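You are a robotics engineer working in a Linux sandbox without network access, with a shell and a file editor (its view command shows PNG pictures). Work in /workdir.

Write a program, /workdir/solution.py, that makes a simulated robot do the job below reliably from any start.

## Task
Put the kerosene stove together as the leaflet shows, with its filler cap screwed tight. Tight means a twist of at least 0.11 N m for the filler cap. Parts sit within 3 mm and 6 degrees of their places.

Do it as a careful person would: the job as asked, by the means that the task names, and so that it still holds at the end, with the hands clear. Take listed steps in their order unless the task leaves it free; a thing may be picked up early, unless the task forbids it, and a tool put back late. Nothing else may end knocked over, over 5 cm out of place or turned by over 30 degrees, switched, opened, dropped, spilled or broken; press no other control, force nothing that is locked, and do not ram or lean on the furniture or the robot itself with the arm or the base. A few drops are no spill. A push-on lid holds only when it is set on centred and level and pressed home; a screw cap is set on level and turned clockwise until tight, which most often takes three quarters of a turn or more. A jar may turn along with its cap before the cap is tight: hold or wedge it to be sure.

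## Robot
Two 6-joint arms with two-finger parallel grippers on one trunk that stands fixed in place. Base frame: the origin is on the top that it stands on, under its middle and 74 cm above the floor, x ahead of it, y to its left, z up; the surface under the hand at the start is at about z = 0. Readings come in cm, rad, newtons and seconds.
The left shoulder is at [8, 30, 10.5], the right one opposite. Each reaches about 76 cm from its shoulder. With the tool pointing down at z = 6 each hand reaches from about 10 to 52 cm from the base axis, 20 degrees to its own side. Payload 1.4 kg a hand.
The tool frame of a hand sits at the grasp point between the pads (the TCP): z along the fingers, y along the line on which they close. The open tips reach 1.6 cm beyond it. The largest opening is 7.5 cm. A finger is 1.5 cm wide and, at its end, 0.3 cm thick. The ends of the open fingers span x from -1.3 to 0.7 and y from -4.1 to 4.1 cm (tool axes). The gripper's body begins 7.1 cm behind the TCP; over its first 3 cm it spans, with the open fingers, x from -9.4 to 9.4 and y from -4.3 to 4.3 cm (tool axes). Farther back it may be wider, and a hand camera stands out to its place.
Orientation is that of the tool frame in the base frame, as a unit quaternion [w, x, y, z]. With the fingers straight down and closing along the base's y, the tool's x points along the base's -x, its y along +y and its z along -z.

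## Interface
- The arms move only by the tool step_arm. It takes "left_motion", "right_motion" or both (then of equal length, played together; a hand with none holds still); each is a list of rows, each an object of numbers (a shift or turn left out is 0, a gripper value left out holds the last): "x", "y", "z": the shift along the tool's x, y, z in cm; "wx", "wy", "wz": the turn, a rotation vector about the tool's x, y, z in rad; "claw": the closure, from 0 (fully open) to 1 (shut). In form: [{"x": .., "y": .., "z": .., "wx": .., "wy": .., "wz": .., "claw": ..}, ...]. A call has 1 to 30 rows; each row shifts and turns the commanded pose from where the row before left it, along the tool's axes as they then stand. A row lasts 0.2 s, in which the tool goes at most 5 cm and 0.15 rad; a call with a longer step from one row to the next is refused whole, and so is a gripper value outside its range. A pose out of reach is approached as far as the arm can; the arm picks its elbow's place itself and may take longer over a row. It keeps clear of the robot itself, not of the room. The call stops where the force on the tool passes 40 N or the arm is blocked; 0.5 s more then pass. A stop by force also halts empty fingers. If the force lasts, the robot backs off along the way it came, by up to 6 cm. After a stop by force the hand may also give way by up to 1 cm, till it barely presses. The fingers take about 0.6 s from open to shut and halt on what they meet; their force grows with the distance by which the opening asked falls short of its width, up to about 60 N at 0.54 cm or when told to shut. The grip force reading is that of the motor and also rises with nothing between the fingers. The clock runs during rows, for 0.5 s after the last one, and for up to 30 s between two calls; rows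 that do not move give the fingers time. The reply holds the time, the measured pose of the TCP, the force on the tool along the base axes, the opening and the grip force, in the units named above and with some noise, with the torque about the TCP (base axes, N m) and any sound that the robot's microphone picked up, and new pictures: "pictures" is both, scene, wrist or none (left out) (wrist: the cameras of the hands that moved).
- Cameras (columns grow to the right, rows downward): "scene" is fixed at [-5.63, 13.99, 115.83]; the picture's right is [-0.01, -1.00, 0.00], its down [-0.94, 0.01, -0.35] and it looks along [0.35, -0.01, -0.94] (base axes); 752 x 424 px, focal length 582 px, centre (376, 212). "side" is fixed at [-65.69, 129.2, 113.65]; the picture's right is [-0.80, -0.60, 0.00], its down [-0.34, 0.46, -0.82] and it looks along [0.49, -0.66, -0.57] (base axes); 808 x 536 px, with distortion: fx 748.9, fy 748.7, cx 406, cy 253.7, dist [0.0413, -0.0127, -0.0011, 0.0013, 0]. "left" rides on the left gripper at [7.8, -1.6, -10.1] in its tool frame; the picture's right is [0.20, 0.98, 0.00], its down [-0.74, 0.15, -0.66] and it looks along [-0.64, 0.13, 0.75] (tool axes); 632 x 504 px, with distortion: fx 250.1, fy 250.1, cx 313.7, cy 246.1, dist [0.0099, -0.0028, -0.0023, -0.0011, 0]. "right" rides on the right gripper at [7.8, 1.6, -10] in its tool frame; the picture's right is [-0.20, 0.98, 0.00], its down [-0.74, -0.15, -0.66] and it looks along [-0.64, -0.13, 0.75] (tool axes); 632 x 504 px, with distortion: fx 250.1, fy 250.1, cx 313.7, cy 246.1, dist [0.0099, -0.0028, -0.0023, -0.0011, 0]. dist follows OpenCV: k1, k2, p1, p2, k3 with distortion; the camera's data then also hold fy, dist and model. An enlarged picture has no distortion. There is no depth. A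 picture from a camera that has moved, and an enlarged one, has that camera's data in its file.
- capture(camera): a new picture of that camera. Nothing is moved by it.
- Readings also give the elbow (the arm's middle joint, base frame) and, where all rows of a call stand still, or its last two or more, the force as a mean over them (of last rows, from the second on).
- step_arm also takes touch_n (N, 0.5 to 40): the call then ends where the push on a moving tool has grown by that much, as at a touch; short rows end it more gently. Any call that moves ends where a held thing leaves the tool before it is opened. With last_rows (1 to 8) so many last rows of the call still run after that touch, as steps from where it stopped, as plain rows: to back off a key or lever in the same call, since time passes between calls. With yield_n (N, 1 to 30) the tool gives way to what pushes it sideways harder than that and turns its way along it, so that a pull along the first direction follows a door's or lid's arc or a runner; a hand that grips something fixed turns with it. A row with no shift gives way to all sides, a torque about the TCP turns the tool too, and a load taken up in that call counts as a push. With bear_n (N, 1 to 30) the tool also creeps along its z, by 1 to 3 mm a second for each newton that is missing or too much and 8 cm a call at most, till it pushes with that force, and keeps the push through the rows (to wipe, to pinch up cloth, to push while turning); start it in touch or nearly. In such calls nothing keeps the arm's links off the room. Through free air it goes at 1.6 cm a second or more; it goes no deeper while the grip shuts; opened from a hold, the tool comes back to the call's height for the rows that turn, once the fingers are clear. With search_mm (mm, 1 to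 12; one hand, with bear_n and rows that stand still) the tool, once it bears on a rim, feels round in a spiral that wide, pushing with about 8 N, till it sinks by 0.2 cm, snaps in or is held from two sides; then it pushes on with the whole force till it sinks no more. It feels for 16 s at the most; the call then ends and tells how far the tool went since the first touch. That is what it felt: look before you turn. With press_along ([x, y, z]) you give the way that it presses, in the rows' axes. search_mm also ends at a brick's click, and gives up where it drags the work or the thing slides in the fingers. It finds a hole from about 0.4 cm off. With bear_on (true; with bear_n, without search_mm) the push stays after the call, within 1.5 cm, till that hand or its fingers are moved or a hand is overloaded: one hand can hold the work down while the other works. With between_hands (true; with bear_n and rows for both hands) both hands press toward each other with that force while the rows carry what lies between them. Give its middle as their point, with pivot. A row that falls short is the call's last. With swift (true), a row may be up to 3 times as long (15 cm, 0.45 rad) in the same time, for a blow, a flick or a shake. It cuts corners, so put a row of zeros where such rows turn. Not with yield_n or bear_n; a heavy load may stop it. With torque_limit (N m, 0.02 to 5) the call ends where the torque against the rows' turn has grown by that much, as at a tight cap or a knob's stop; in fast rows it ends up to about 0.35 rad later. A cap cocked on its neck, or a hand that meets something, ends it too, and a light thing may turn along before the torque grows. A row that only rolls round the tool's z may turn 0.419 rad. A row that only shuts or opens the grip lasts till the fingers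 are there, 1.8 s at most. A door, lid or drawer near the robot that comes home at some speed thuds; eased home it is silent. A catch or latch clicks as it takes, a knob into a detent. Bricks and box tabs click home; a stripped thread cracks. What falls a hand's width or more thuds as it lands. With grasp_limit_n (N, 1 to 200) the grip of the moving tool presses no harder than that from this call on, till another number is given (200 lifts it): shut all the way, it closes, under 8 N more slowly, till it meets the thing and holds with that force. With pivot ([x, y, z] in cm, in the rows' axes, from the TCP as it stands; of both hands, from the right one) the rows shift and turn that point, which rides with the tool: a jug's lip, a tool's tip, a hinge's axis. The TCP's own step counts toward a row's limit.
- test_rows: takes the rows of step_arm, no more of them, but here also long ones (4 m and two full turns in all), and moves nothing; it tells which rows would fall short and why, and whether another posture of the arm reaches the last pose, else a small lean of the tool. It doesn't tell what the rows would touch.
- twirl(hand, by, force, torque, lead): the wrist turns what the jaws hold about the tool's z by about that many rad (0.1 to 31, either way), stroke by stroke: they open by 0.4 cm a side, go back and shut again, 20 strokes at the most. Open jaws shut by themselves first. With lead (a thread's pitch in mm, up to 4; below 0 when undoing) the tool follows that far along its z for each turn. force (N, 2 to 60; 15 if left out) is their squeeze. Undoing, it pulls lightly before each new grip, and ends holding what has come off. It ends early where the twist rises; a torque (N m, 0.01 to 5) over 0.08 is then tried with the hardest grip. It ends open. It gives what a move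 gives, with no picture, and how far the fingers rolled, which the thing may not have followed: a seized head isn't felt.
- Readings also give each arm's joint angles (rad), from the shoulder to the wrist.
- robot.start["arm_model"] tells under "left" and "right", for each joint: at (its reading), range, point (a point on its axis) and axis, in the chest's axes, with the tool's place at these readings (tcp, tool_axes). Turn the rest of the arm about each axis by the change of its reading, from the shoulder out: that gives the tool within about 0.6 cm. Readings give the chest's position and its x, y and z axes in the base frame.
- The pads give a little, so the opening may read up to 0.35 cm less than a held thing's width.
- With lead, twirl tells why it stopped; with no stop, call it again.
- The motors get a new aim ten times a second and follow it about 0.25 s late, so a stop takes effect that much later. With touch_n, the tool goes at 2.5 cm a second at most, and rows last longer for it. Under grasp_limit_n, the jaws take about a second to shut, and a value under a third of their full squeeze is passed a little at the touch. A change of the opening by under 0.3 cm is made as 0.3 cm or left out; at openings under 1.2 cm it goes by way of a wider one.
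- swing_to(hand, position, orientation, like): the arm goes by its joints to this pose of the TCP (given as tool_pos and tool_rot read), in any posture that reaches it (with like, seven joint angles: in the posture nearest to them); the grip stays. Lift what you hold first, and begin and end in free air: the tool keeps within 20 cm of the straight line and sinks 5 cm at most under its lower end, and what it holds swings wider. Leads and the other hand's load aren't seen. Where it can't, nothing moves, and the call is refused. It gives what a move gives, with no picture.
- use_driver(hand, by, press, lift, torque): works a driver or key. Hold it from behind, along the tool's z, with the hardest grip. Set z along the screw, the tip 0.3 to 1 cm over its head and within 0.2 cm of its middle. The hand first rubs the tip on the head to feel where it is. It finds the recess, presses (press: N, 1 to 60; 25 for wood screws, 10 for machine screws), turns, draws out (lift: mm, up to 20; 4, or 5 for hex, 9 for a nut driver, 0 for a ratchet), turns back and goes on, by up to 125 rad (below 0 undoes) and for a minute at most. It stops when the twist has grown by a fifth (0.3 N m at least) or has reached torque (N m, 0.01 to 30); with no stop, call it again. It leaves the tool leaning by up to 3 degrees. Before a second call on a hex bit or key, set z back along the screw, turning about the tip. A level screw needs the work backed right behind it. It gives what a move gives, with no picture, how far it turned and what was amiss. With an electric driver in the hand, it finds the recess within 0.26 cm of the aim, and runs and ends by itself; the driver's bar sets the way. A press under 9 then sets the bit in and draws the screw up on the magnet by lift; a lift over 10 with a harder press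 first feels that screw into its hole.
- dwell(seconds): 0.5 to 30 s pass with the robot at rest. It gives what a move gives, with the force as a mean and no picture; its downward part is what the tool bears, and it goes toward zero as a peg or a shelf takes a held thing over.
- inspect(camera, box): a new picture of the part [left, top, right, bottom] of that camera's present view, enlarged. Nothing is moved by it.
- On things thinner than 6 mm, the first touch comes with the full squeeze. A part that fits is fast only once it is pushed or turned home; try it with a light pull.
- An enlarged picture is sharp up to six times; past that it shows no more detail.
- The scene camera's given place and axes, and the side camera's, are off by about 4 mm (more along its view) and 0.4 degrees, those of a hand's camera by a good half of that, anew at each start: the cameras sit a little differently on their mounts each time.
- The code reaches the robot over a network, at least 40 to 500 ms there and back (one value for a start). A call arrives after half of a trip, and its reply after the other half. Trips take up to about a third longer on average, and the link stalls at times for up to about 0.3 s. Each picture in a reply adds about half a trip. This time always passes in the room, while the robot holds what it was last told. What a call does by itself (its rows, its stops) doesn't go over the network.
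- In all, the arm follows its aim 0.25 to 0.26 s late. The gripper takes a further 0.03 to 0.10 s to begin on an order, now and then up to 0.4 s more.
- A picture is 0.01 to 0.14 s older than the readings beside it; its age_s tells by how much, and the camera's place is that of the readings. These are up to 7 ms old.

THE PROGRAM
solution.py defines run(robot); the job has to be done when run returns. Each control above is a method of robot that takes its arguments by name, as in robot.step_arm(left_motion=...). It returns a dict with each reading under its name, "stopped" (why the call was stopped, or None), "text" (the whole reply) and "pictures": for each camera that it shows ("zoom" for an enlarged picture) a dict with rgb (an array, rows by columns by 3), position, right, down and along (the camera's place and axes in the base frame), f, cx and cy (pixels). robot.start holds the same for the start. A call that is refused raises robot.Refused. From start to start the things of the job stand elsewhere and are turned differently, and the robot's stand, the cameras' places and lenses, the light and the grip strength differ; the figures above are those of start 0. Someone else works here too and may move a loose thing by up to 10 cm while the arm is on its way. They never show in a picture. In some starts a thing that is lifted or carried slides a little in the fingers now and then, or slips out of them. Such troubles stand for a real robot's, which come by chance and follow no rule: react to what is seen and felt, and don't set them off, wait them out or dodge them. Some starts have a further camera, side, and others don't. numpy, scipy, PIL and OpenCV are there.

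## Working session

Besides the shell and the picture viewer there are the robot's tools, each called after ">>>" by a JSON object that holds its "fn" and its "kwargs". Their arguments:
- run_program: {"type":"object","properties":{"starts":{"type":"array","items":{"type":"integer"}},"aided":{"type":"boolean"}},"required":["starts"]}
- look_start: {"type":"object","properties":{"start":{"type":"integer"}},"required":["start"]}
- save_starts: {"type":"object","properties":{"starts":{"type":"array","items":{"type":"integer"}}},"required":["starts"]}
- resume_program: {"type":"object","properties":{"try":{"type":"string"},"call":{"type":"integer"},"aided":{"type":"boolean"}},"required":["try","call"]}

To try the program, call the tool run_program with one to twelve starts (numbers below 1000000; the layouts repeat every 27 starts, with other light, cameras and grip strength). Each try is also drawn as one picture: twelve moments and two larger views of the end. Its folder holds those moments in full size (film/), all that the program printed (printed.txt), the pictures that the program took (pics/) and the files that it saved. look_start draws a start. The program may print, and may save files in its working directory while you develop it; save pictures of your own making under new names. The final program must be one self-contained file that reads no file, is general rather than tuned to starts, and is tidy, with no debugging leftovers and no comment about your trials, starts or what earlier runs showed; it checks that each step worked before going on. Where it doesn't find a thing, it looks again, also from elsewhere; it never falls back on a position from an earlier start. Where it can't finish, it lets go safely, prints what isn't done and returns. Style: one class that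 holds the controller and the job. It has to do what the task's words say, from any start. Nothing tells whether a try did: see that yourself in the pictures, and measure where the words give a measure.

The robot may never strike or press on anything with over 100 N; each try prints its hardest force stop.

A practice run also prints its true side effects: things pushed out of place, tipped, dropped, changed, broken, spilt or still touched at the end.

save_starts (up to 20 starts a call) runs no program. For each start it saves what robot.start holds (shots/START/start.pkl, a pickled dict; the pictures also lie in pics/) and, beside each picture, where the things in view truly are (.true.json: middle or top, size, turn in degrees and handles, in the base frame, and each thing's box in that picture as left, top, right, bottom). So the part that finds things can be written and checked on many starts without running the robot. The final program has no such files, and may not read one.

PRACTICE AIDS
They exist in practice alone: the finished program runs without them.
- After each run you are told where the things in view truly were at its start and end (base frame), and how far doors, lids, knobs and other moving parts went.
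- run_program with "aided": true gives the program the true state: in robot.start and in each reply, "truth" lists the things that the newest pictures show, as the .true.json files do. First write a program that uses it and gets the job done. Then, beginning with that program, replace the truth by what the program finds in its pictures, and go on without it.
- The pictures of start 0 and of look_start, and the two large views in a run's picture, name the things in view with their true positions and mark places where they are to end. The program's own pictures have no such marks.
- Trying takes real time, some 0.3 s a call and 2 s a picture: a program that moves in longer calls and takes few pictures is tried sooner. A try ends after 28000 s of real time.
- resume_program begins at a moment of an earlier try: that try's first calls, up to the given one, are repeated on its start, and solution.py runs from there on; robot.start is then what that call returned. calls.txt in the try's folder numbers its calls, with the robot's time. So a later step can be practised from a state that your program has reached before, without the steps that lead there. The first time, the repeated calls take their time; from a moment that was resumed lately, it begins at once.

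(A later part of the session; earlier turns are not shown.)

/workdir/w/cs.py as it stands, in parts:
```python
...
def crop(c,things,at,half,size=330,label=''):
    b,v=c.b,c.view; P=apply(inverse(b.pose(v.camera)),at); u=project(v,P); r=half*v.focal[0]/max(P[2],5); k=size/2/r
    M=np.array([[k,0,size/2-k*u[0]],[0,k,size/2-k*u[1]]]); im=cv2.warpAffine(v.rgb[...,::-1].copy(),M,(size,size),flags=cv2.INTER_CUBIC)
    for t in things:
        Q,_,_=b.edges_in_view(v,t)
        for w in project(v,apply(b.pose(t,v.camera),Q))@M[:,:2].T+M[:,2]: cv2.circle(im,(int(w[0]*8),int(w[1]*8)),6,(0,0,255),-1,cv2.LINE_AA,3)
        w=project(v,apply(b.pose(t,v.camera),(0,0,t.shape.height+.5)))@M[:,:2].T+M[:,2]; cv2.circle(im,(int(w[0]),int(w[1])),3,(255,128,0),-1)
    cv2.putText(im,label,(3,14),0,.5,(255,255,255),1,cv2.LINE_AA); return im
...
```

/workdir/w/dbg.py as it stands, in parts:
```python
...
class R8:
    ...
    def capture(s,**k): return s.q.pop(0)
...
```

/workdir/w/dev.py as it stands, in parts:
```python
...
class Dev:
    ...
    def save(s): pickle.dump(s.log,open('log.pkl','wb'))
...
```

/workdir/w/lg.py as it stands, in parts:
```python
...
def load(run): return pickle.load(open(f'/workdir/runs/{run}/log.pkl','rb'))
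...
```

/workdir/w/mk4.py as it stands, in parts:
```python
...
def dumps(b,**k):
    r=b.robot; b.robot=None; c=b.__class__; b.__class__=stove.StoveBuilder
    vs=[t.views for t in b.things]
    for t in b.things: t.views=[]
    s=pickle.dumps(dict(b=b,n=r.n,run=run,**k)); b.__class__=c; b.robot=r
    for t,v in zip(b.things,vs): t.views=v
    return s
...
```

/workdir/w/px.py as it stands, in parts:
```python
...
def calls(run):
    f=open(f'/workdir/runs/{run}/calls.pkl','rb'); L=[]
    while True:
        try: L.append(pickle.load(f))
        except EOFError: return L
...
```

```bash
cd /workdir; sed -n 1,420p w/src/b_est.py
```

```text
# How each kind is sought: the levels of its outline, the angle over which that repeats, the room it needs.
SOUGHT = {"tank": ((6.07, 8.7), 0, 10), "plate": ((2.1, 0.5), 0, 8), "drum": ((7.8,), 0, 6.5),
          "wide sleeve": ((9.8,), 0, 4.5), "narrow sleeve": ((11.4,), 0, 2.2), "spreader": ((1.3,), 0, 2.5),
          "wick rack": ((2.4, 7.04), np.pi, 3), "leg rack": ((3.4, 14.27), np.pi, 2), "cap": ((1.46,), 0, 1),
          "support": ((3.45,), np.pi, 0.8)}
# How the things that can fall over come to lie, with their middle over the origin.
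LYING = {kind: shift(z=height) @ turn(0, np.pi / 2) @ shift(z=-SHAPES[kind].height / 2)
         for kind, height in {"wick tube": 0.6, "leg": 0.7, "narrow sleeve": 2.82, "support": 0.56}.items()}
# Marks along the rods, by which a fallen one is known: height, radius and hue (0 for steel or wick, 1 for brass).
RODS = {"leg": np.array([(z, 0.7, 0) for z in (0.25, *np.linspace(0.7, 13.1, 12))]
                        + [(13.9, 0.35, 0), (14.35, 0.25, 0)]),
        "wick tube": np.array([(z, 0.6, 1) for z in np.linspace(0.3, 4.9, 7)] + [(5.85, 0.5, 0)])}
FALLEN = np.array([0.03, 0.03, 0.06, 0.4, 0.4, 0.1])
ON_TABLE = (0.002, 0.002, 0.03, 0.4, 0.4, 0.02)
# Growing doubts about a thing that was jogged, one that sits askew and one that slid in the fingers.
JOGGED = np.array([[0] * 6, [0.005, 0.005, 0.03, 0.25, 0.25, 0.05], [0.01, 0.01, 0.1, 0.8, 0.8, 0.1]])
ASKEW = np.array([[0] * 6, [0.04, 0.04, 0.04, 0.15, 0.15, 0.2], [0.12, 0.12, 0.12, 0.4, 0.4, 0.6]])
SLID = np.array([[0] * 6, [0.01, 0.06, 0.01, 0.25, 0.03, 0.25], [0.03, 0.2, 0.03, 0.7, 0.05, 0.7]])
ALONG_PADS = np.array([0, 1, 0, 1, 0, 1])
MODEL_NOISE = np.diag([0.002] * 3 + [0.015] * 3) ** 2
TILTS = (-0.15, 0.05, 0.2, 0.35, 0.5, 0.65, 0.85)
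MORE_TILTS = (-0.7, -0.5, -0.35, *TILTS, 0.75, 0.95)
STEEP = (-2.2, -1.85, -1.5, -1.25, -1.0, -0.8, -0.55, 0.85, 1.05, 1.2, 1.35, 1.55, 1.85, 2.15, 2.4)
# Usual value and doubt of the joints' offsets, scale errors, play and sag.
ARM_ERRORS = np.array([(0, 0.015)] * 3 + [(0, 0.045)] * 3
                      + [(scale, 0.006) for scale in (-0.002, 0.005, -0.004, -0.001, -0.007, 0)]
                      + [(0.0022, 0.001)] + [(0.001, 0.001)] * 5 + [(0.003, 0.005), (0.01, 0.007), (0.004, 0.01)])
MID_POSTURE = np.array([0, 0.4, 1.5, 1.0, 0, 0])
ARM_DRIFT = np.array([0.0015, 0.0015, 0.0015, 0.0025, 0.0025, 0.003])


def make_grips(kind, tips, width, opening, offsets=(0.0,), yaws=range(0, 360, 15), tilts=TILTS, cost=0.0,
               swivels=(), cants=(), short=0.0):
    """Ways to take a standing thing: the fingertips' height, the width held and the opening before.

    The fingers close on a line at an offset from the thing's axis.  Each grip can be had at several yaws.
    A small thing may be taken askew, as the fingers turn it while they close: swivelled about its axis, or canted.
    Steeply tilted grips that stop short of the axis also reach a thing that lies on the table.
    The play tells in which of the six ways the held thing can shift: broad faces stay flat on the pads.
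    """
    shape, wall, yaws, balls, grips = SHAPES[kind], width < 1, np.radians(yaws), hand_balls(opening), []
    play = ALONG_PADS if kind == "support" and width < 2 else np.ones(6)
    for offset, tilt in product(offsets, tilts):
        pad = shift(-short * np.sign(tilt), offset, tips + 0.9 * np.cos(tilt) + 0.7 * abs(np.sin(tilt)))
        pose = pad @ turn(1, np.pi - tilt) @ shift(0.5 * wall, 0, -0.7)
        angles = np.array(list(product(*([0, *some, *np.negative(some)] for some in (swivels, cants)))))
        hinge = shift(z=0.7 + 0.6 * tips * (tilts is not STEEP))
        skews = inverse(pose) @ turn(2, angles[:, 0]) @ pose @ hinge @ turn(0, angles[:, 1]) @ inverse(hinge)
        gaps = np.array([[(distance_to(shape, apply(turn(2, yaw) @ pose @ skew, balls[:, :3])) - balls[:, 3]).min()
                          for yaw in yaws] for skew in skews])
        if gaps.max() > 0.1:
            costs = np.where(gaps > 0.1, cost + min(abs(tilt - 0.2), 0.7) + 7 * abs(angles).sum(1)[:, None], np.inf)
            grips.append(Record(pose=pose, yaws=yaws, skews=skews, costs=costs, tilt=tilt, wall=wall, width=width,
                                play=play, rough=tilts is STEEP, opening=opening,
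                                release=min(1.1 * width + 0.9, FULL_OPENING)))
    return grips


GRIPS = {
    "cap": make_grips("cap", 0.3, 3.1, 5.0, tilts=(0, 0.15, 0.3, 0.45, 0.6)),
    "wick tube": make_grips("wick tube", 3.9, 1.2, 2.6),
    "drum": make_grips("drum", 5.8, 0.3, 2.4, (7.66, -7.66)),
    "wide sleeve": make_grips("wide sleeve", 8.0, 0.3, 2.2, (5.78, -5.78)),
    "narrow sleeve": make_grips("narrow sleeve", 9.4, 5.64, 7.4)
    + make_grips("narrow sleeve", 9.9, 0.3, 2.0, (2.67, -2.67), cost=2),
    "spreader": make_grips("spreader", 1.6, 1.58, 3.4),
    "leg": make_grips("leg", 10.6, 1.4, 3.0) + make_grips("leg", 7.5, 1.4, 3.0)
    + make_grips("leg", 11.8, 1.4, 3.0, tilts=(0.42, 0.58, 0.75, 1.0), cost=1),
    "plate": make_grips("plate", 0.12, 5.95, 7.5, (9.52,), (60, 180, 300))
    + make_grips("plate", 0.12, 5.95, 7.5, (-9.52,), (0, 120, 240))
    + make_grips("plate", 0.65, 0.3, 2.4, (12.35, -12.35), cost=4),
    "support": make_grips("support", 1.5, 1.12, 3.2, yaws=(0, 180), tilts=MORE_TILTS[3:], swivels=(0.25,))
    + make_grips("support", 2.2, 1.12, 3.0, yaws=(0, 180), tilts=MORE_TILTS, cost=1.5,
                 swivels=(0.25,), cants=(0.16, 0.32))
    + make_grips("support", 2.0, 1.12, 4.2, yaws=(0, 180), tilts=MORE_TILTS, cost=1.5,
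                 swivels=(0.45, 0.65), cants=(0.2,))
    + make_grips("support", 1.8, 1.12, 3.8, yaws=(0, 180), tilts=MORE_TILTS, cost=4,
                 swivels=(0.25,), cants=(0.45, 0.58))
    + make_grips("support", 2.0, 4.3, 6.2, yaws=(90, 270), tilts=MORE_TILTS, cost=1.5),
}
# Further grips for things that have fallen.
RESCUE_GRIPS = {
    "cap": make_grips("cap", 0.4, 3.1, 4.2, tilts=MORE_TILTS, cost=2, cants=(0.25,)),
    "wick tube": sum((make_grips("wick tube", tips, 1.2, 2.6, tilts=STEEP, short=0.5) for tips in (0.4, 2.2, 3.7)), []),
    "narrow sleeve": sum((make_grips("narrow sleeve", tips, 5.64, 7.4, tilts=STEEP) for tips in (1.5, 5.0, 8.5)), []),
    "spreader": make_grips("spreader", 1.7, 1.58, 2.8, tilts=MORE_TILTS, cost=2, cants=(0.2,)),
    "leg": sum((make_grips("leg", tips, 1.4, 2.8, tilts=STEEP, short=0.45) for tips in (1.0, 4.5, 7.5, 11.0)), []),
    "support": make_grips("support", 1.6, 4.3, 6.0, yaws=(90, 270), tilts=STEEP,
                          swivels=(0.25,), cants=(0.25,), short=0.55),
}
# The turns after which a thing that is not round fits its place again.
SYMMETRY = {"plate": 2 * np.pi / 3, "support": np.pi}


def make_seat(parent, place, mouth=0.0, floor=0.0):
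    """A place for a part in the axes of a parent; onward is the cost of getting on from a stop on the way."""
    return Record(parent=parent, pose=place @ shift(z=floor), depth=mouth - floor, onward=0.0)


class Trouble(Exception):
    """A step that did not work; the suspect is a thing that may not be where it is thought to be."""

    def __init__(self, message, suspect=None):
        super().__init__(message)
        self.suspect = suspect


class Stopped(Trouble):
    """A move that the robot ended early."""


class NoWay(Trouble):
    """A move for which no plan is found."""


def missing(thing):
    return Trouble(f"the {thing.kind} is not where it was", thing)


class StoveBuilder:
    """Finds the parts, plans the grips and carries out the leaflet's steps."""

    def __init__(self, robot):
        self.robot = robot
        self.reply = robot.start
        self.state, self.spread = np.zeros(0), np.zeros((0, 0))
        self.things = []
        self.table = self.table_outline = None
        self.random = np.random.default_rng(0)
        self.scene = self.new_thing("camera", None, camera_pose(robot.start["pictures"]["scene"]),
                                    (0.007, 0.007, 0.007, 0.4, 0.4, 0.9))
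        self.trunk = self.new_thing("trunk", None, np.eye(4), np.zeros(6))
        self.arms = [self.new_arm(side) for side in SHOULDER]
        self.leaflet, self.tank, self.plate, self.drum, self.wide, self.narrow, self.spreader, self.cap = (
            self.new_thing(kind) for kind in
            ("leaflet", "tank", "plate", "drum", "wide sleeve", "narrow sleeve", "spreader", "cap"))
        self.wick_rack, self.leg_rack = self.new_thing("wick rack"), self.new_thing("leg rack")
        self.wicks = [self.new_thing("wick tube", self.wick_rack, shift(*at, RACK_FLOOR),
                                     (0.02, 0.02, 0, 0.04, 0.04, 0.02)) for at in WICK_RACK_HOLES]
        self.legs = [self.new_thing("leg", self.leg_rack, shift(*at, RACK_FLOOR),
                                    (0.015, 0.015, 0, 0.04, 0.04, 0.02)) for at in LEG_RACK_HOLES]
        self.supports = [self.new_thing("support") for _ in SLOTS]
        self.wall = self.new_thing("wall", self.leaflet, np.eye(4))
        self.loose = [thing for thing in self.things if thing.kind in SOUGHT or thing.kind in LYING]
        self.steps = self.leaflet_steps()

    # ------------------------------------------------------------ what is where

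    def new_block(self, doubts):
        """Adds unknowns with these standard deviations to the filter."""
        block_ = slice(len(self.state), len(self.state) + len(doubts))
        self.state = np.pad(self.state, (0, len(doubts)))
        self.spread = np.pad(self.spread, (0, len(doubts)))
        self.spread[block_, block_] = np.diag(np.square(doubts))
        return block_

    def new_thing(self, kind, parent=None, base=None, doubts=np.zeros(6)):
        thing = Record(kind=kind, shape=SHAPES.get(kind), parent=parent, base=base, block=self.new_block(doubts),
                       arm=None, seat=None, last=np.zeros(3), lead=None, views=[], failures=0)
        self.things.append(thing)
        return thing

    def new_arm(self, side):
        """An arm's unknowns: its joints' errors, the place of its foot and that of its camera."""
        joints = read_joints(self.reply, side)
        arm = Record(side=side, stand=shift(*SHOULDER[side]), joints=joints, way=joints[None], play=np.zeros(6),
                     command=joints, in_step=False, bias=np.zeros(6), droop=np.zeros(6), friction=np.ones(6),
                     opening=self.reply[side + "_grip_width"], held=None, grip=None, shunned=[],
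                     errors=self.new_block(ARM_ERRORS[:, 1]), drift=self.new_block(ARM_DRIFT))
        self.state[arm.errors] = ARM_ERRORS[:, 0]
        arm.foot = self.new_thing("foot", None, arm.stand, (0.006, 0.008, 0.001, 2, 2, 2))
        arm.hand = self.new_thing("hand", arm.foot, np.eye(4))
        arm.hand.arm = arm
        arm.body = self.new_thing("arm", None, np.eye(4))
        arm.body.shape = arm_shape(arm.stand, joints)
        mount = inverse(read_tool(self.reply, side)) @ camera_pose(self.reply["pictures"][side])
        arm.camera = self.new_thing("camera", arm.hand, mount, (0.003, 0.003, 0.003, 0.15, 0.15, 0.3))
        self.measure(arm.hand, tool_pose(arm.stand, joints), (1, 1, 1, 0.25, 0.25, 0.25))
        return arm

    def other(self, arm):
        return self.arms[arm is self.arms[0]]

    def measure(self, thing, pose, doubts):
        """Takes in that a thing is at a pose, within doubts in the thing's axes."""
        now, slopes = self.frame(thing)
        slopes = adjoint(inverse(now)) @ slopes
        gain = np.linalg.solve(slopes @ self.spread @ slopes.T + np.diag(np.square(doubts)), slopes @ self.spread).T
        self.state += gain @ to_step(inverse(now) @ pose)
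        self.spread -= gain @ slopes @ self.spread

    def put(self, thing, parent, base, doubts=np.zeros(6)):
        """Starts a thing's estimate anew, at a pose in the axes of its parent."""
        thing.parent, thing.base = parent, base
        self.state[thing.block] = self.spread[thing.block] = self.spread[:, thing.block] = 0
        self.spread[thing.block, thing.block] = self.doubt(thing, doubts)

    def doubt(self, thing, doubts):
        """Covariance of a thing's pose from doubts in its parent's axes; a held thing turns about the grasp point."""
        carry = inverse(thing.base)
        if thing.parent is None or not thing.parent.arm:
            carry[:3, 3] = 0
        return adjoint(carry) @ np.diag(np.square(doubts)) @ adjoint(carry).T

    def loosen(self, thing, doubts):
        self.spread[thing.block, thing.block] += self.doubt(thing, doubts)

    def joint_errors(self, arm, joints, play):
        """Matrix that gives, from the filter's state, what the true joints differ from their readings."""
        errors = np.zeros((6, len(self.state)))
        errors[:, arm.drift] = np.eye(6)
        errors[:, arm.errors] = np.c_[np.eye(6), np.diag(joints - MID_POSTURE), np.diag(play),
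                                      np.eye(6)[:, 1:4] * gravity_load(joints)]
        return errors

    def true_joints(self, arm):
        return arm.joints + self.joint_errors(arm, arm.joints, arm.play) @ self.state

    def frame(self, thing):
        """A thing's pose, and the small step in base axes that each unknown gives it."""
        if thing is None:
            return np.eye(4), np.zeros((6, len(self.state)))
        pose, slopes = self.frame(thing.parent)
        if thing.arm:
            arm, joints = thing.arm, self.true_joints(thing.arm)
            errors = self.joint_errors(arm, arm.joints, arm.play)
            return tool_pose(pose, joints), slopes + joint_screws(pose, joints) @ errors
        pose = pose @ thing.base @ to_pose(self.state[thing.block])
        slopes[:, thing.block] += adjoint(pose)
        return pose, slopes

    def pose(self, thing, within=None):
        """A thing's pose in base axes or in those of another thing."""
        if within is not None:
            return inverse(self.pose(within)) @ self.pose(thing)
        if thing is None:
            return np.eye(4)
        if thing.arm:
            return tool_pose(self.pose(thing.parent), self.true_joints(thing.arm))
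        return self.pose(thing.parent) @ thing.base @ to_pose(self.state[thing.block])

    def middle(self, thing):
        return apply(self.pose(thing), (0, 0, thing.shape.height / 2))

    def known(self, thing):
        return thing is None or (thing.base is not None and self.known(thing.parent))

    def solid_things(self):
        return [thing for thing in self.things if thing.shape and self.known(thing)]

    def family(self, thing):
        """The thing and all that stands in it."""
        return [thing] + [member for child in self.things if child.parent is thing for member in self.family(child)]

    def root(self, thing):
        """The thing that carries this one and itself stands on the table or is held."""
        return self.root(thing.parent) if thing.parent in self.loose else thing

    def lose(self, thing):
        """Forgets a thing's pose, but not the place near which it was."""
        if self.known(thing):
            thing.last = self.pose(thing)[:3, 3]
        thing.parent = thing.base = thing.seat = thing.lead = None
        thing.views = []

    def relative(self, view, thing):
        """A thing's pose in a view's camera axes, and how the unknowns move it in its own axes."""
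        (camera, camera_slopes), (pose, slopes) = self.frame(view.camera), self.frame(thing)
        return inverse(camera) @ pose, adjoint(inverse(pose)) @ (slopes - camera_slopes)

    def hidden(self, view, points, ignored=None):
        """Which of these points in base axes the known things hide in a view."""
        eye, shown = self.pose(view.camera)[:3, 3], np.ones(len(points), bool)
        for thing in self.solid_things():
            if shown.any() and thing is not ignored and not (thing.kind == "arm" and view.camera is not self.scene):
                local = inverse(self.pose(thing))
                shown[shown] = ~hidden_by(thing.shape, apply(local, points[shown]), apply(local, eye))
        return ~shown

    def edges_in_view(self, view, thing, whole=False):
        """Edge points of a thing or of its whole family that nothing hides, in the thing's axes.

        Also gives their share of the points that the thing does not hide itself.
        """
        camera, own = self.pose(view.camera), inverse(self.pose(thing))
        eye, points, tangents = camera[:3, 3], [], []
        for member in self.family(thing) if whole else [thing]:
            pose = self.pose(member)
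            on_edge, along = outline(member.shape, apply(inverse(pose), eye))
            points.append(apply(pose, on_edge))
            tangents.append(along @ pose[:3, :3].T)
        points, tangents = np.vstack(points), np.vstack(tangents)
        ahead = apply(inverse(camera), points)
        facing = ~hidden_by(thing.shape, apply(own, points), apply(own, eye))
        keep = facing & in_picture(view, project(view, ahead)) & (ahead[:, 2] > 2)
        keep[keep] = ~self.hidden(view, points[keep], thing)
        return apply(own, points[keep]), tangents[keep] @ own[:3, :3].T, keep.sum() / max(facing.sum(), 1)

    def match(self, view, thing, whole=False, extra=np.zeros(6)):
        """Fits a thing to a view without changing the estimate; extra is further doubt about its pose."""
        points, tangents, shown = self.edges_in_view(view, thing, whole)
        if len(points) < 12:
            return Record(share=0.0, surprise=0.0, shown=0.0)
        pose, slopes = self.relative(view, thing)
        spread = slopes @ self.spread @ slopes.T + MODEL_NOISE + self.doubt(thing, extra)
        fit = match_outline(view, pose, spread, points, tangents)
        fit.pose, fit.extra, fit.shown = pose @ to_pose(fit.step), extra, shown
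        return fit

    def accept(self, view, thing, fit):
        """Takes a fit into the filter."""
        self.loosen(thing, fit.extra)
        before = self.state.copy()
        for _ in range(3):
            pose, slopes = self.relative(view, thing)
            spread = slopes @ self.spread @ slopes.T + MODEL_NOISE
            step = to_step(inverse(pose) @ fit.pose) + slopes @ (self.state - before)
            self.state = before + self.spread @ slopes.T @ np.linalg.solve(spread, step)
        gain = self.spread @ slopes.T
        self.spread -= gain @ np.linalg.solve(np.eye(6) + fit.information @ spread, fit.information) @ gain.T
        self.spread = (self.spread + self.spread.T) / 2

    def see(self, view, thing, least=0.4, shown=0.0, whole=False, extras=JOGGED[:1]):
        """Whether the thing shows where it is expected, within one of the extra doubts; if so, the fit is taken in."""
        best = Record(merit=-1.0)
        for rank, extra in enumerate(extras):
            fit = self.match(view, thing, whole, extra)
            fit.merit = fit.share - 0.14 * rank - 0.006 * max(fit.surprise - 20, 0) if fit.shown > shown else 0.0
            fit.rank = rank
            best = max(best, fit, key=lambda one: one.merit)
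            if best.merit > 0.66:
                break
        if best.shown > shown: self.note("  see", thing.kind, best.merit > least, f"share {best.share:.2f} shown {best.shown:.2f} sur {best.surprise:.0f} rank {best.rank}", best.step * 10)
        if best.merit > least:
            self.accept(view, thing, best)
        return best.merit > least

    def note(self, *words):
        print(f"[{self.robot.n if hasattr(type(self.robot), '_put') else ''}]", *[np.round(w, 2) if isinstance(w, (np.ndarray, float)) else w for w in words], flush=True)

    def hand_view(self, arm, point=None, zoom=1.0):
        """A picture from a hand's camera, which may be enlarged around a point in base axes."""
        if zoom < 1.2:
            picture = self.robot.capture(camera=arm.side)["pictures"][arm.side]
        else:
            whole = make_view(self.robot.start["pictures"][arm.side], arm.camera)
            size = np.array(whole.rgb.shape[1::-1])
            middle, part = project(whole, apply(inverse(self.pose(arm.camera)), point)), size / min(zoom, 6)
            low = np.clip(middle - part / 2, 0, size - part).astype(int)
            box = [*low.tolist(), *(low + part).astype(int).tolist()]
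            picture = self.robot.inspect(camera=arm.side, box=box)["pictures"]["zoom"]
        view = make_view(picture, arm.camera)
        for one in self.arms:
            view.blocked |= finger_mask(view, self.pose(one.hand, arm.camera), one.opening)
        return view

    def see_fingers(self, view, arm):
        """The fingers' outline tells how the camera sits on the hand."""
        shape, view = finger_shape(arm.opening), Record(**{**vars(view), "blocked": np.zeros_like(view.blocked)})
        pose, slopes = self.relative(view, arm.hand)
        fit = match_outline(view, pose, slopes @ self.spread @ slopes.T + MODEL_NOISE, shape.points, shape.tangents)
        self.note("fingers", fit.share, fit.surprise, fit.step * 10)
        if fit.share > 0.6:
            fit.pose, fit.extra, fit.information = pose @ to_pose(fit.step), np.zeros(6), 0.2 * fit.information
            self.accept(view, arm.hand, fit)

    def unsure(self, view, thing):
        """How far off a thing may be, as seen from a camera."""
        slopes = self.relative(view, thing)[1][3:]
        return np.sqrt(np.trace(slopes @ self.spread @ slopes.T))

    def near(self, view, reach):
        """The things that stand on the table within reach of a camera, the largest first."""
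        eye = self.pose(view.camera)[:3, 3]
        things = [thing for thing in filter(self.known, self.loose) if thing.parent is None and not self.is_lying(thing)
                  and length(self.pose(thing)[:3, 3] - eye) < reach + thing.shape.radius]
        return sorted(things, key=lambda one: -one.shape.radius)

    def see_around(self, view, unsure=0.15):
        """Improves the estimates of the things near the camera that are not known well; gives those seen."""
        return [thing for thing in self.near(view, 42) if self.unsure(view, thing) > unsure
                and self.see(view, thing, 0.55, shown=0.2 if thing is self.tank else 0.5, whole=True)]

    def has_gone(self, view, thing):
        """Whether a view that should show a thing well does not show it."""
        fit = self.match(view, thing, True, JOGGED[1])
        self.note("  check", thing.kind, fit.share, fit.shown, fit.surprise)
        return fit.shown > 0.3 and fit.share < 0.3

    # ------------------------------------------------------------ finding things

    def scene_view(self):
        """The scene camera's picture, pieced together from enlarged parts."""
        picture = self.robot.capture(camera="scene")["pictures"]["scene"]
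        height, width = picture["rgb"].shape[:2]
        view = make_view(picture, self.scene)
        view.rgb, view.blocked = np.zeros((3 * height, 3 * width, 3), np.uint8), np.zeros((3 * height, 3 * width), bool)
        view.focal, view.centre, view.dist = 3 * view.focal, 3 * view.centre + 1, None
        for column, row in product(range(3), repeat=2):
            left, top = int(column * 0.33 * width), int(row * 0.33 * height)
            box = [left, top, left + int(0.34 * width), top + int(0.34 * height)]
            tile = make_view(self.robot.inspect(camera="scene", box=box)["pictures"]["zoom"], self.scene)
            scale = view.focal / tile.focal
            cv2.warpAffine(tile.rgb, np.c_[np.diag(scale), view.centre - scale * tile.centre], view.rgb.shape[1::-1],
                           view.rgb, cv2.INTER_LINEAR, cv2.BORDER_TRANSPARENT)
        return view

    def learn_table(self, view):
        """Notes how far the table may extend, the outline of what is seen of it, and where the leaflet stands."""
        rgb = edge_map(view, self.pose(view.camera), 0)[1].astype(np.float32) + 4
        middle = rgb[np.ix_(abs(MAP_Y) < 40, abs(MAP_X - 30) < 25)].reshape(-1, 3)
        tint = np.log(cv2.blur(rgb, (3, 3)) / np.median(middle[middle[:, 0] > middle[:, 1]], 0))
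        wooden = (tint.max(-1) - tint.min(-1) < 0.28) & (tint.mean(-1) > -1)
        wooden = cv2.morphologyEx(wooden.astype(np.uint8), cv2.MORPH_OPEN, np.ones((7, 7), np.uint8))
        border = max(cv2.findContours(wooden, cv2.RETR_EXTERNAL, cv2.CHAIN_APPROX_SIMPLE)[0], key=cv2.contourArea)
        self.table = cv2.rectangle(np.zeros_like(wooden), cv2.boundingRect(border), 1, cv2.FILLED)
        self.table_outline = np.float32(cv2.convexHull(border) * MAP_STEP + MAP_PLACES[0, 0])
        self.find_leaflet(view, np.clip(tint[..., 2] - tint[..., 0], 0, 0.5) * (tint[..., 0] > -0.25) * self.table)
```

```bash
cd /workdir; cat > w/diag_stub.py <<'E'
import sys; sys.path.insert(0,'/workdir/w')
import numpy as np, json
from px import calls
from PIL import Image
def run(robot):
    run,first,last=json.load(open('/workdir/w/diag.json'))
    L=calls(run)
    for n in range(first+1,last+1):
        name,k,old=L[n]
        if name in('capture','inspect'): continue
        r=getattr(robot,name)(**k)
        side='left' if 'left_motion' in k else 'right'
        c=robot.capture(camera=side)
        Image.fromarray(c['pictures'][side]['rgb']).save(f'd{n}.png')
        print(n,r[side+'_tool_pos'],old[side+'_tool_pos'],r[side+'_force'],r[side+'_grip_width'])
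        open('truth.txt','a').write(f'{n} '+json.dumps(c.get('truth'))+'\n')
E
echo '["033_start125",341,361]' > w/diag.json; cp w/diag_stub.py solution.py
```

```text
(no output)
```

>>> {"fn": "resume_program", "kwargs": {"try": "033_start125", "call": 341, "aided": true}}

```text
start 125: the program ran to its end; ended at 635 s after 34 calls; force stops 0; side effects: stove leg1 is still touched; picture: runs/034_start125/film.png
truly, at the start (base frame, cm): stove tank middle [32.5, 16.5, 5.2], turned -89.0 degrees; wick tube middle [15.3, -8.6, 4.0], turned -84.0 degrees; wick tube middle [15.7, -12.2, 4.0], turned -84.0 degrees; wick tube middle [16.1, -15.8, 4.0], turned -84.0 degrees; wick tube middle [16.5, -19.4, 4.0], turned -84.0 degrees; wick tube middle [19.7, -8.2, 4.0], turned -84.0 degrees; wick tube middle [20.1, -11.8, 4.0], turned -84.0 degrees; wick tube middle [20.5, -15.3, 4.0], turned -84.0 degrees; wick tube middle [20.8, -18.9, 4.0], turned -84.0 degrees; draught drum middle [45.8, -13.2, 3.9], turned 68.0 degrees; wide burner sleeve middle [43.4, -38.3, 4.9], turned 80.0 degrees; narrow burner sleeve middle [28.6, -6.9, 5.7], turned -83.0 degrees; flame spreader middle [24.3, -35.5, 1.5], turned -170.0 degrees; stove leg middle [20.0, 44.4, 8.3], turned -86.0 degrees; stove leg middle [20.2, 40.4, 8.3], turned -86.0 degrees; stove leg middle [20.5, 36.4, 8.3], turned -86.0 degrees
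truly, at the end (base frame, cm): stove tank middle [32.5, 16.5, 5.2], turned -89.0 degrees; wick tube middle [36.5, 15.0, 9.4], turned -45.0 degrees; wick tube middle [30.8, 20.4, 9.4], turned 3.0 degrees; wick tube middle [28.5, 14.9, 9.4], turned -45.0 degrees; wick tube middle [30.9, 12.6, 9.4], turned -28.0 degrees; wick tube middle [36.5, 18.3, 9.4], turned 18.0 degrees; wick tube middle [34.3, 12.6, 9.4], turned -76.0 degrees; wick tube middle [34.1, 20.6, 9.4], turned -46.0 degrees; wick tube middle [28.5, 18.1, 9.4], turned -45.0 degrees; draught drum middle [32.6, 16.5, 12.7], turned 99.0 degrees; wide burner sleeve middle [32.5, 16.7, 13.7], turned 163.0 degrees; narrow burner sleeve middle [32.6, 16.6, 14.5], turned -52.0 degrees; flame spreader middle [32.6, 16.6, 20.8], turned -155.0 degrees; stove leg middle [20.0, 44.4, 8.3], turned -86.0 degrees; stove leg middle [42.3, 17.4, 15.2], turned -151.0 degrees; stove leg middle [20.4, 36.5, 8.3], turned -86.0 degrees
342 [42.96, 16.99, 23.57] [43.03, 17.0, 23.66] [-3.2, 1.7, -4.2] 1.27
344 [42.47, 16.72, 22.61] [42.51, 16.74, 22.58] [4.4, 0.3, 3.5] 1.27
346 [42.61, 16.91, 22.44] [42.63, 16.9, 22.45] [4.6, -0.7, 3.9] 1.27
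347 [42.74, 16.69, 22.14] [42.69, 16.7, 22.3] [-1.7, -0.7, -1.5] 1.27
348 [43.03, 16.58, 21.09] [43.04, 16.56, 21.13] [-2.3, -0.3, -0.6] 1.27
349 [42.88, 16.35, 21.13] [42.87, 16.35, 21.11] [4.5, -0.1, 4.0] 1.27
350 [42.58, 16.25, 21.1] [42.66, 16.29, 21.09] [3.6, 0.1, 4.0] 1.27
351 [42.75, 16.18, 20.99] [42.7, 16.23, 21.03] [-3.2, 0.8, -0.1] 1.27
352 [42.79, 16.19, 22.4] [42.79, 16.23, 22.38] [-3.0, 1.2, -3.8] 1.27
354 [42.64, 16.75, 22.57] [42.64, 16.71, 22.57] [-1.2, -1.2, -1.8] 1.27
355 [42.73, 16.77, 22.59] [42.78, 16.76, 22.4] [-1.1, -0.3, 0.3] 1.27
356 [42.75, 16.84, 22.61] [42.8, 16.77, 22.45] [-0.5, -0.8, -1.7] 1.27
357 [43.22, 16.72, 20.92] [43.24, 16.77, 21.02] [-3.6, -0.2, -1.9] 1.27
358 [42.97, 16.57, 20.99] [42.88, 16.54, 20.99] [3.4, 0.0, 1.9] 1.27
359 [42.77, 16.49, 20.97] [42.72, 16.43, 20.96] [3.1, 0.9, 2.5] 1.27
360 [42.74, 16.48, 20.98] [42.75, 16.53, 20.97] [0.9, -0.2, 1.9] 1.27
361 [42.79, 16.42, 22.5] [42.8, 16.39, 22.68] [-4.2, -0.8, -4.7] 1.27
```

```bash
cd /workdir; cp w/final_v1.py solution.py; ls runs | tail -2
```

```text
033_start133
034_start125
```

```bash
cd /workdir/runs/034_start125; python3 - <<'E'
import json
for l in open('truth.txt'):
    n,j=l.split(' ',1); T=json.loads(j)
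    if n=='342': print(json.dumps(T)[:600])
    T=T if isinstance(T,list) else T.get('things',T)
    print(n,[(t.get('middle'),t.get('size'),t.get('turn')) for t in T if 'leg' in t['name'] and t['middle'][0]>30])
from PIL import Image
ns=[344,347,348,349,350,351,352,356,358]
m=Image.new('RGB',(1500,1200))
for i,n in enumerate(ns):
    m.paste(Image.open(f'd{n}.png').crop((150,60,550,380)).resize((500,400),Image.BICUBIC),(500*(i%3),400*(i//3)))
m.save('/tmp/m.png')
E
```

```text
[{"name": "stove tank", "centre": [32.5, 16.5, 5.2], "size": [24.0, 24.0, 10.4], "yaw": -89.0, "tilt": 0, "foot_top_z": [0.0, 10.4]}, {"name": "wick tube", "centre": [36.5, 15.0, 9.4], "size": [1.2, 1.2, 6.3], "yaw": -45.0, "tilt": 0, "foot_top_z": [6.2, 12.5]}, {"name": "wick tube", "centre": [30.8, 20.4, 9.4], "size": [1.2, 1.2, 6.3], "yaw": 3.0, "tilt": 0, "foot_top_z": [6.2, 12.5]}, {"name": "wick tube", "centre": [28.5, 14.9, 9.4], "size": [1.2, 1.2, 6.3], "yaw": -45.0, "tilt": 0, "foot_top_z": [6.2, 12.5]}, {"name": "wick tube", "centre": [30.9, 12.6, 9.4], "size": [1.2, 1.2, 6.3], "yaw"Traceback (most recent call last):
  File "<stdin>", line 6, in <module>
KeyError: 'middle'
```

View /tmp/m.png

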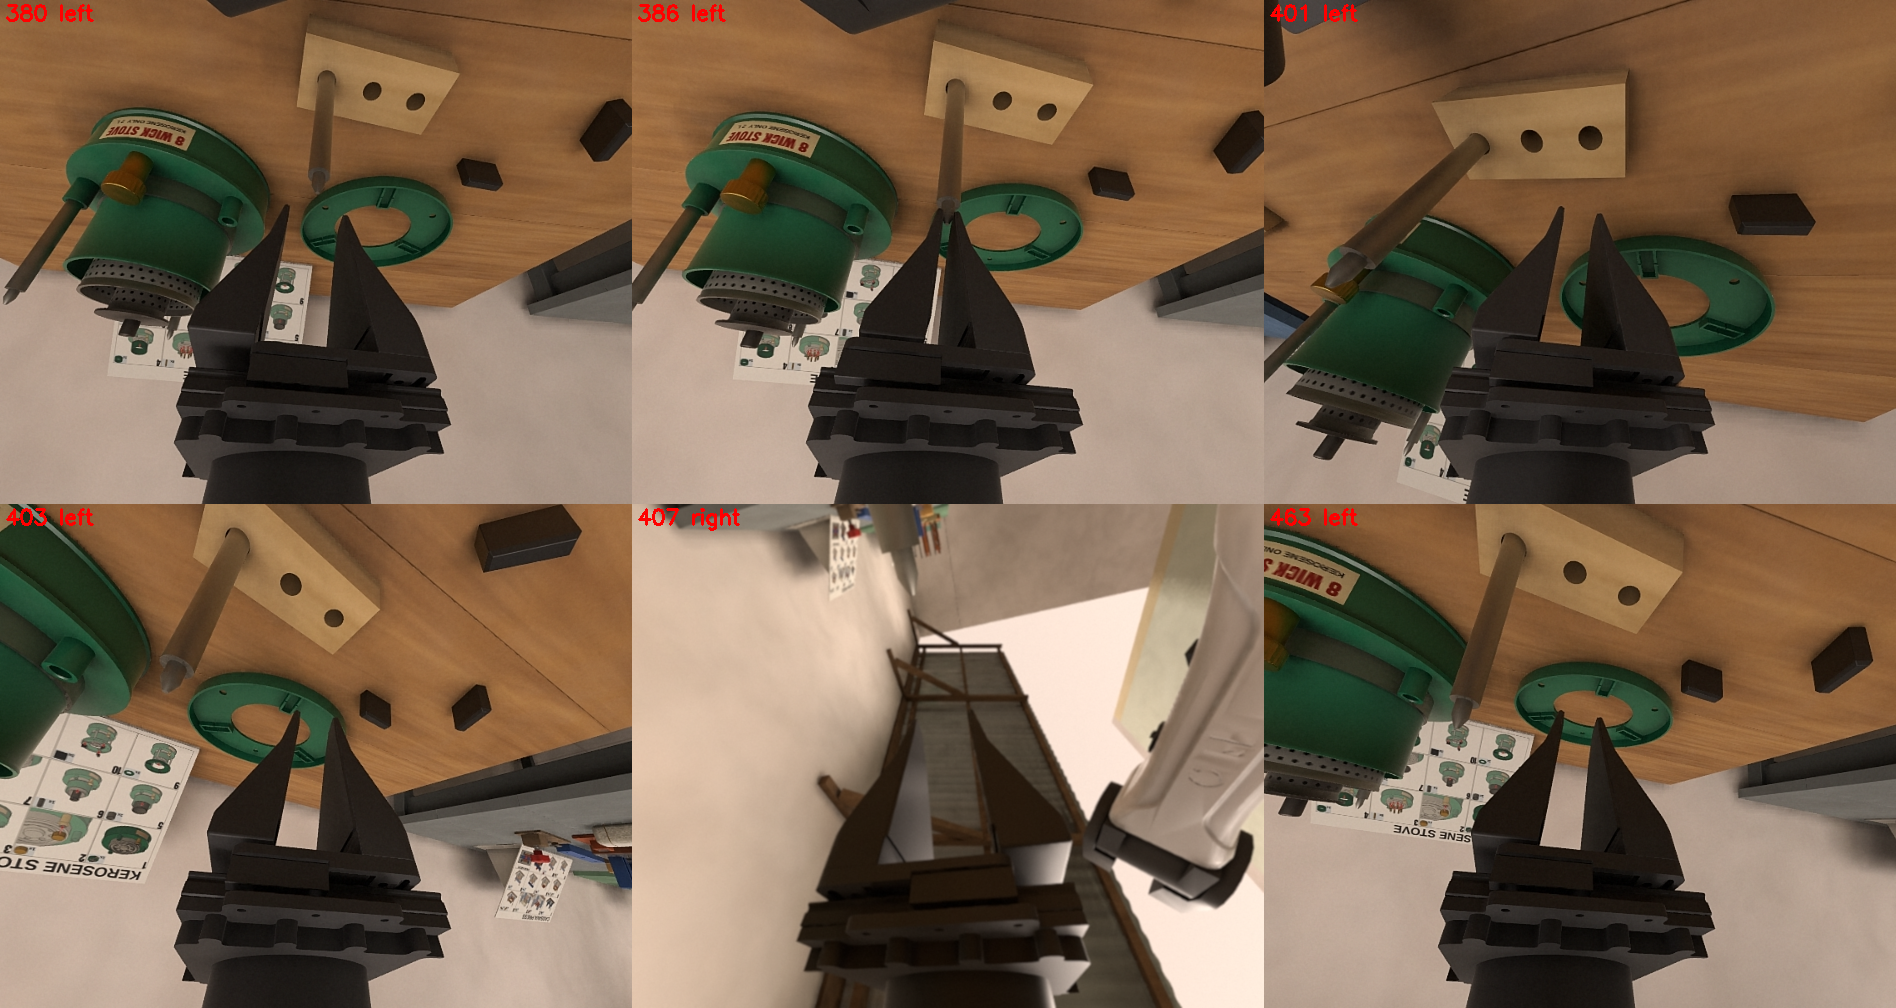

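```bash
cd /workdir/runs/034_start125; cat > /workdir/w/dg.py <<'E'
import json,sys
for l in open('truth.txt'):
    n,j=l.split(' ',1); T=json.loads(j)
    print(n,[(t['centre'],t['tilt'],t['yaw'],t['foot_top_z']) for t in T if t['name']=='stove leg' and t['centre'][2]>9])
from PIL import Image
ns=sys.argv[1:]
m=Image.new('RGB',(1500,400*((len(ns)+2)//3)))
for i,n in enumerate(ns):
    m.paste(Image.open(f'd{n}.png').crop((150,0,550,320)).resize((500,400),Image.BICUBIC),(500*(i%3),400*(i//3)))
m.save('/tmp/m.png')
E
python3 /workdir/w/dg.py 344 347 348 349 350 351 352 356 358
```

```text
342 [([42.4, 17.7, 16.0], 7, -139.0, [8.5, 23.4])]
344 [([41.9, 17.5, 14.9], 8, -139.0, [7.4, 22.4])]
346 [([41.9, 17.5, 14.8], 8, -140.0, [7.3, 22.3])]
347 [([42.0, 17.4, 14.6], 9, -141.0, [7.1, 22.1])]
348 [([42.1, 17.4, 13.6], 12, -142.0, [6.2, 21.1])]
349 [([42.1, 17.4, 13.6], 12, -144.0, [6.1, 21.0])]
350 [([42.0, 17.4, 13.6], 12, -145.0, [6.1, 21.1])]
351 [([42.0, 17.4, 13.6], 13, -145.0, [6.1, 21.0])]
352 [([42.1, 17.4, 14.9], 13, -145.0, [7.5, 22.4])]
354 [([42.0, 17.3, 15.1], 10, -146.0, [7.6, 22.5])]
355 [([42.1, 17.3, 15.2], 10, -147.0, [7.7, 22.6])]
356 [([42.1, 17.3, 15.1], 10, -147.0, [7.7, 22.6])]
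357 [([42.2, 17.4, 13.6], 13, -147.0, [6.2, 21.0])]
358 [([42.3, 17.5, 13.6], 12, -149.0, [6.2, 21.0])]
359 [([42.2, 17.5, 13.6], 13, -150.0, [6.1, 21.0])]
360 [([42.2, 17.5, 13.6], 13, -150.0, [6.1, 21.0])]
361 [([42.3, 17.4, 15.2], 13, -151.0, [7.7, 22.6])]
```

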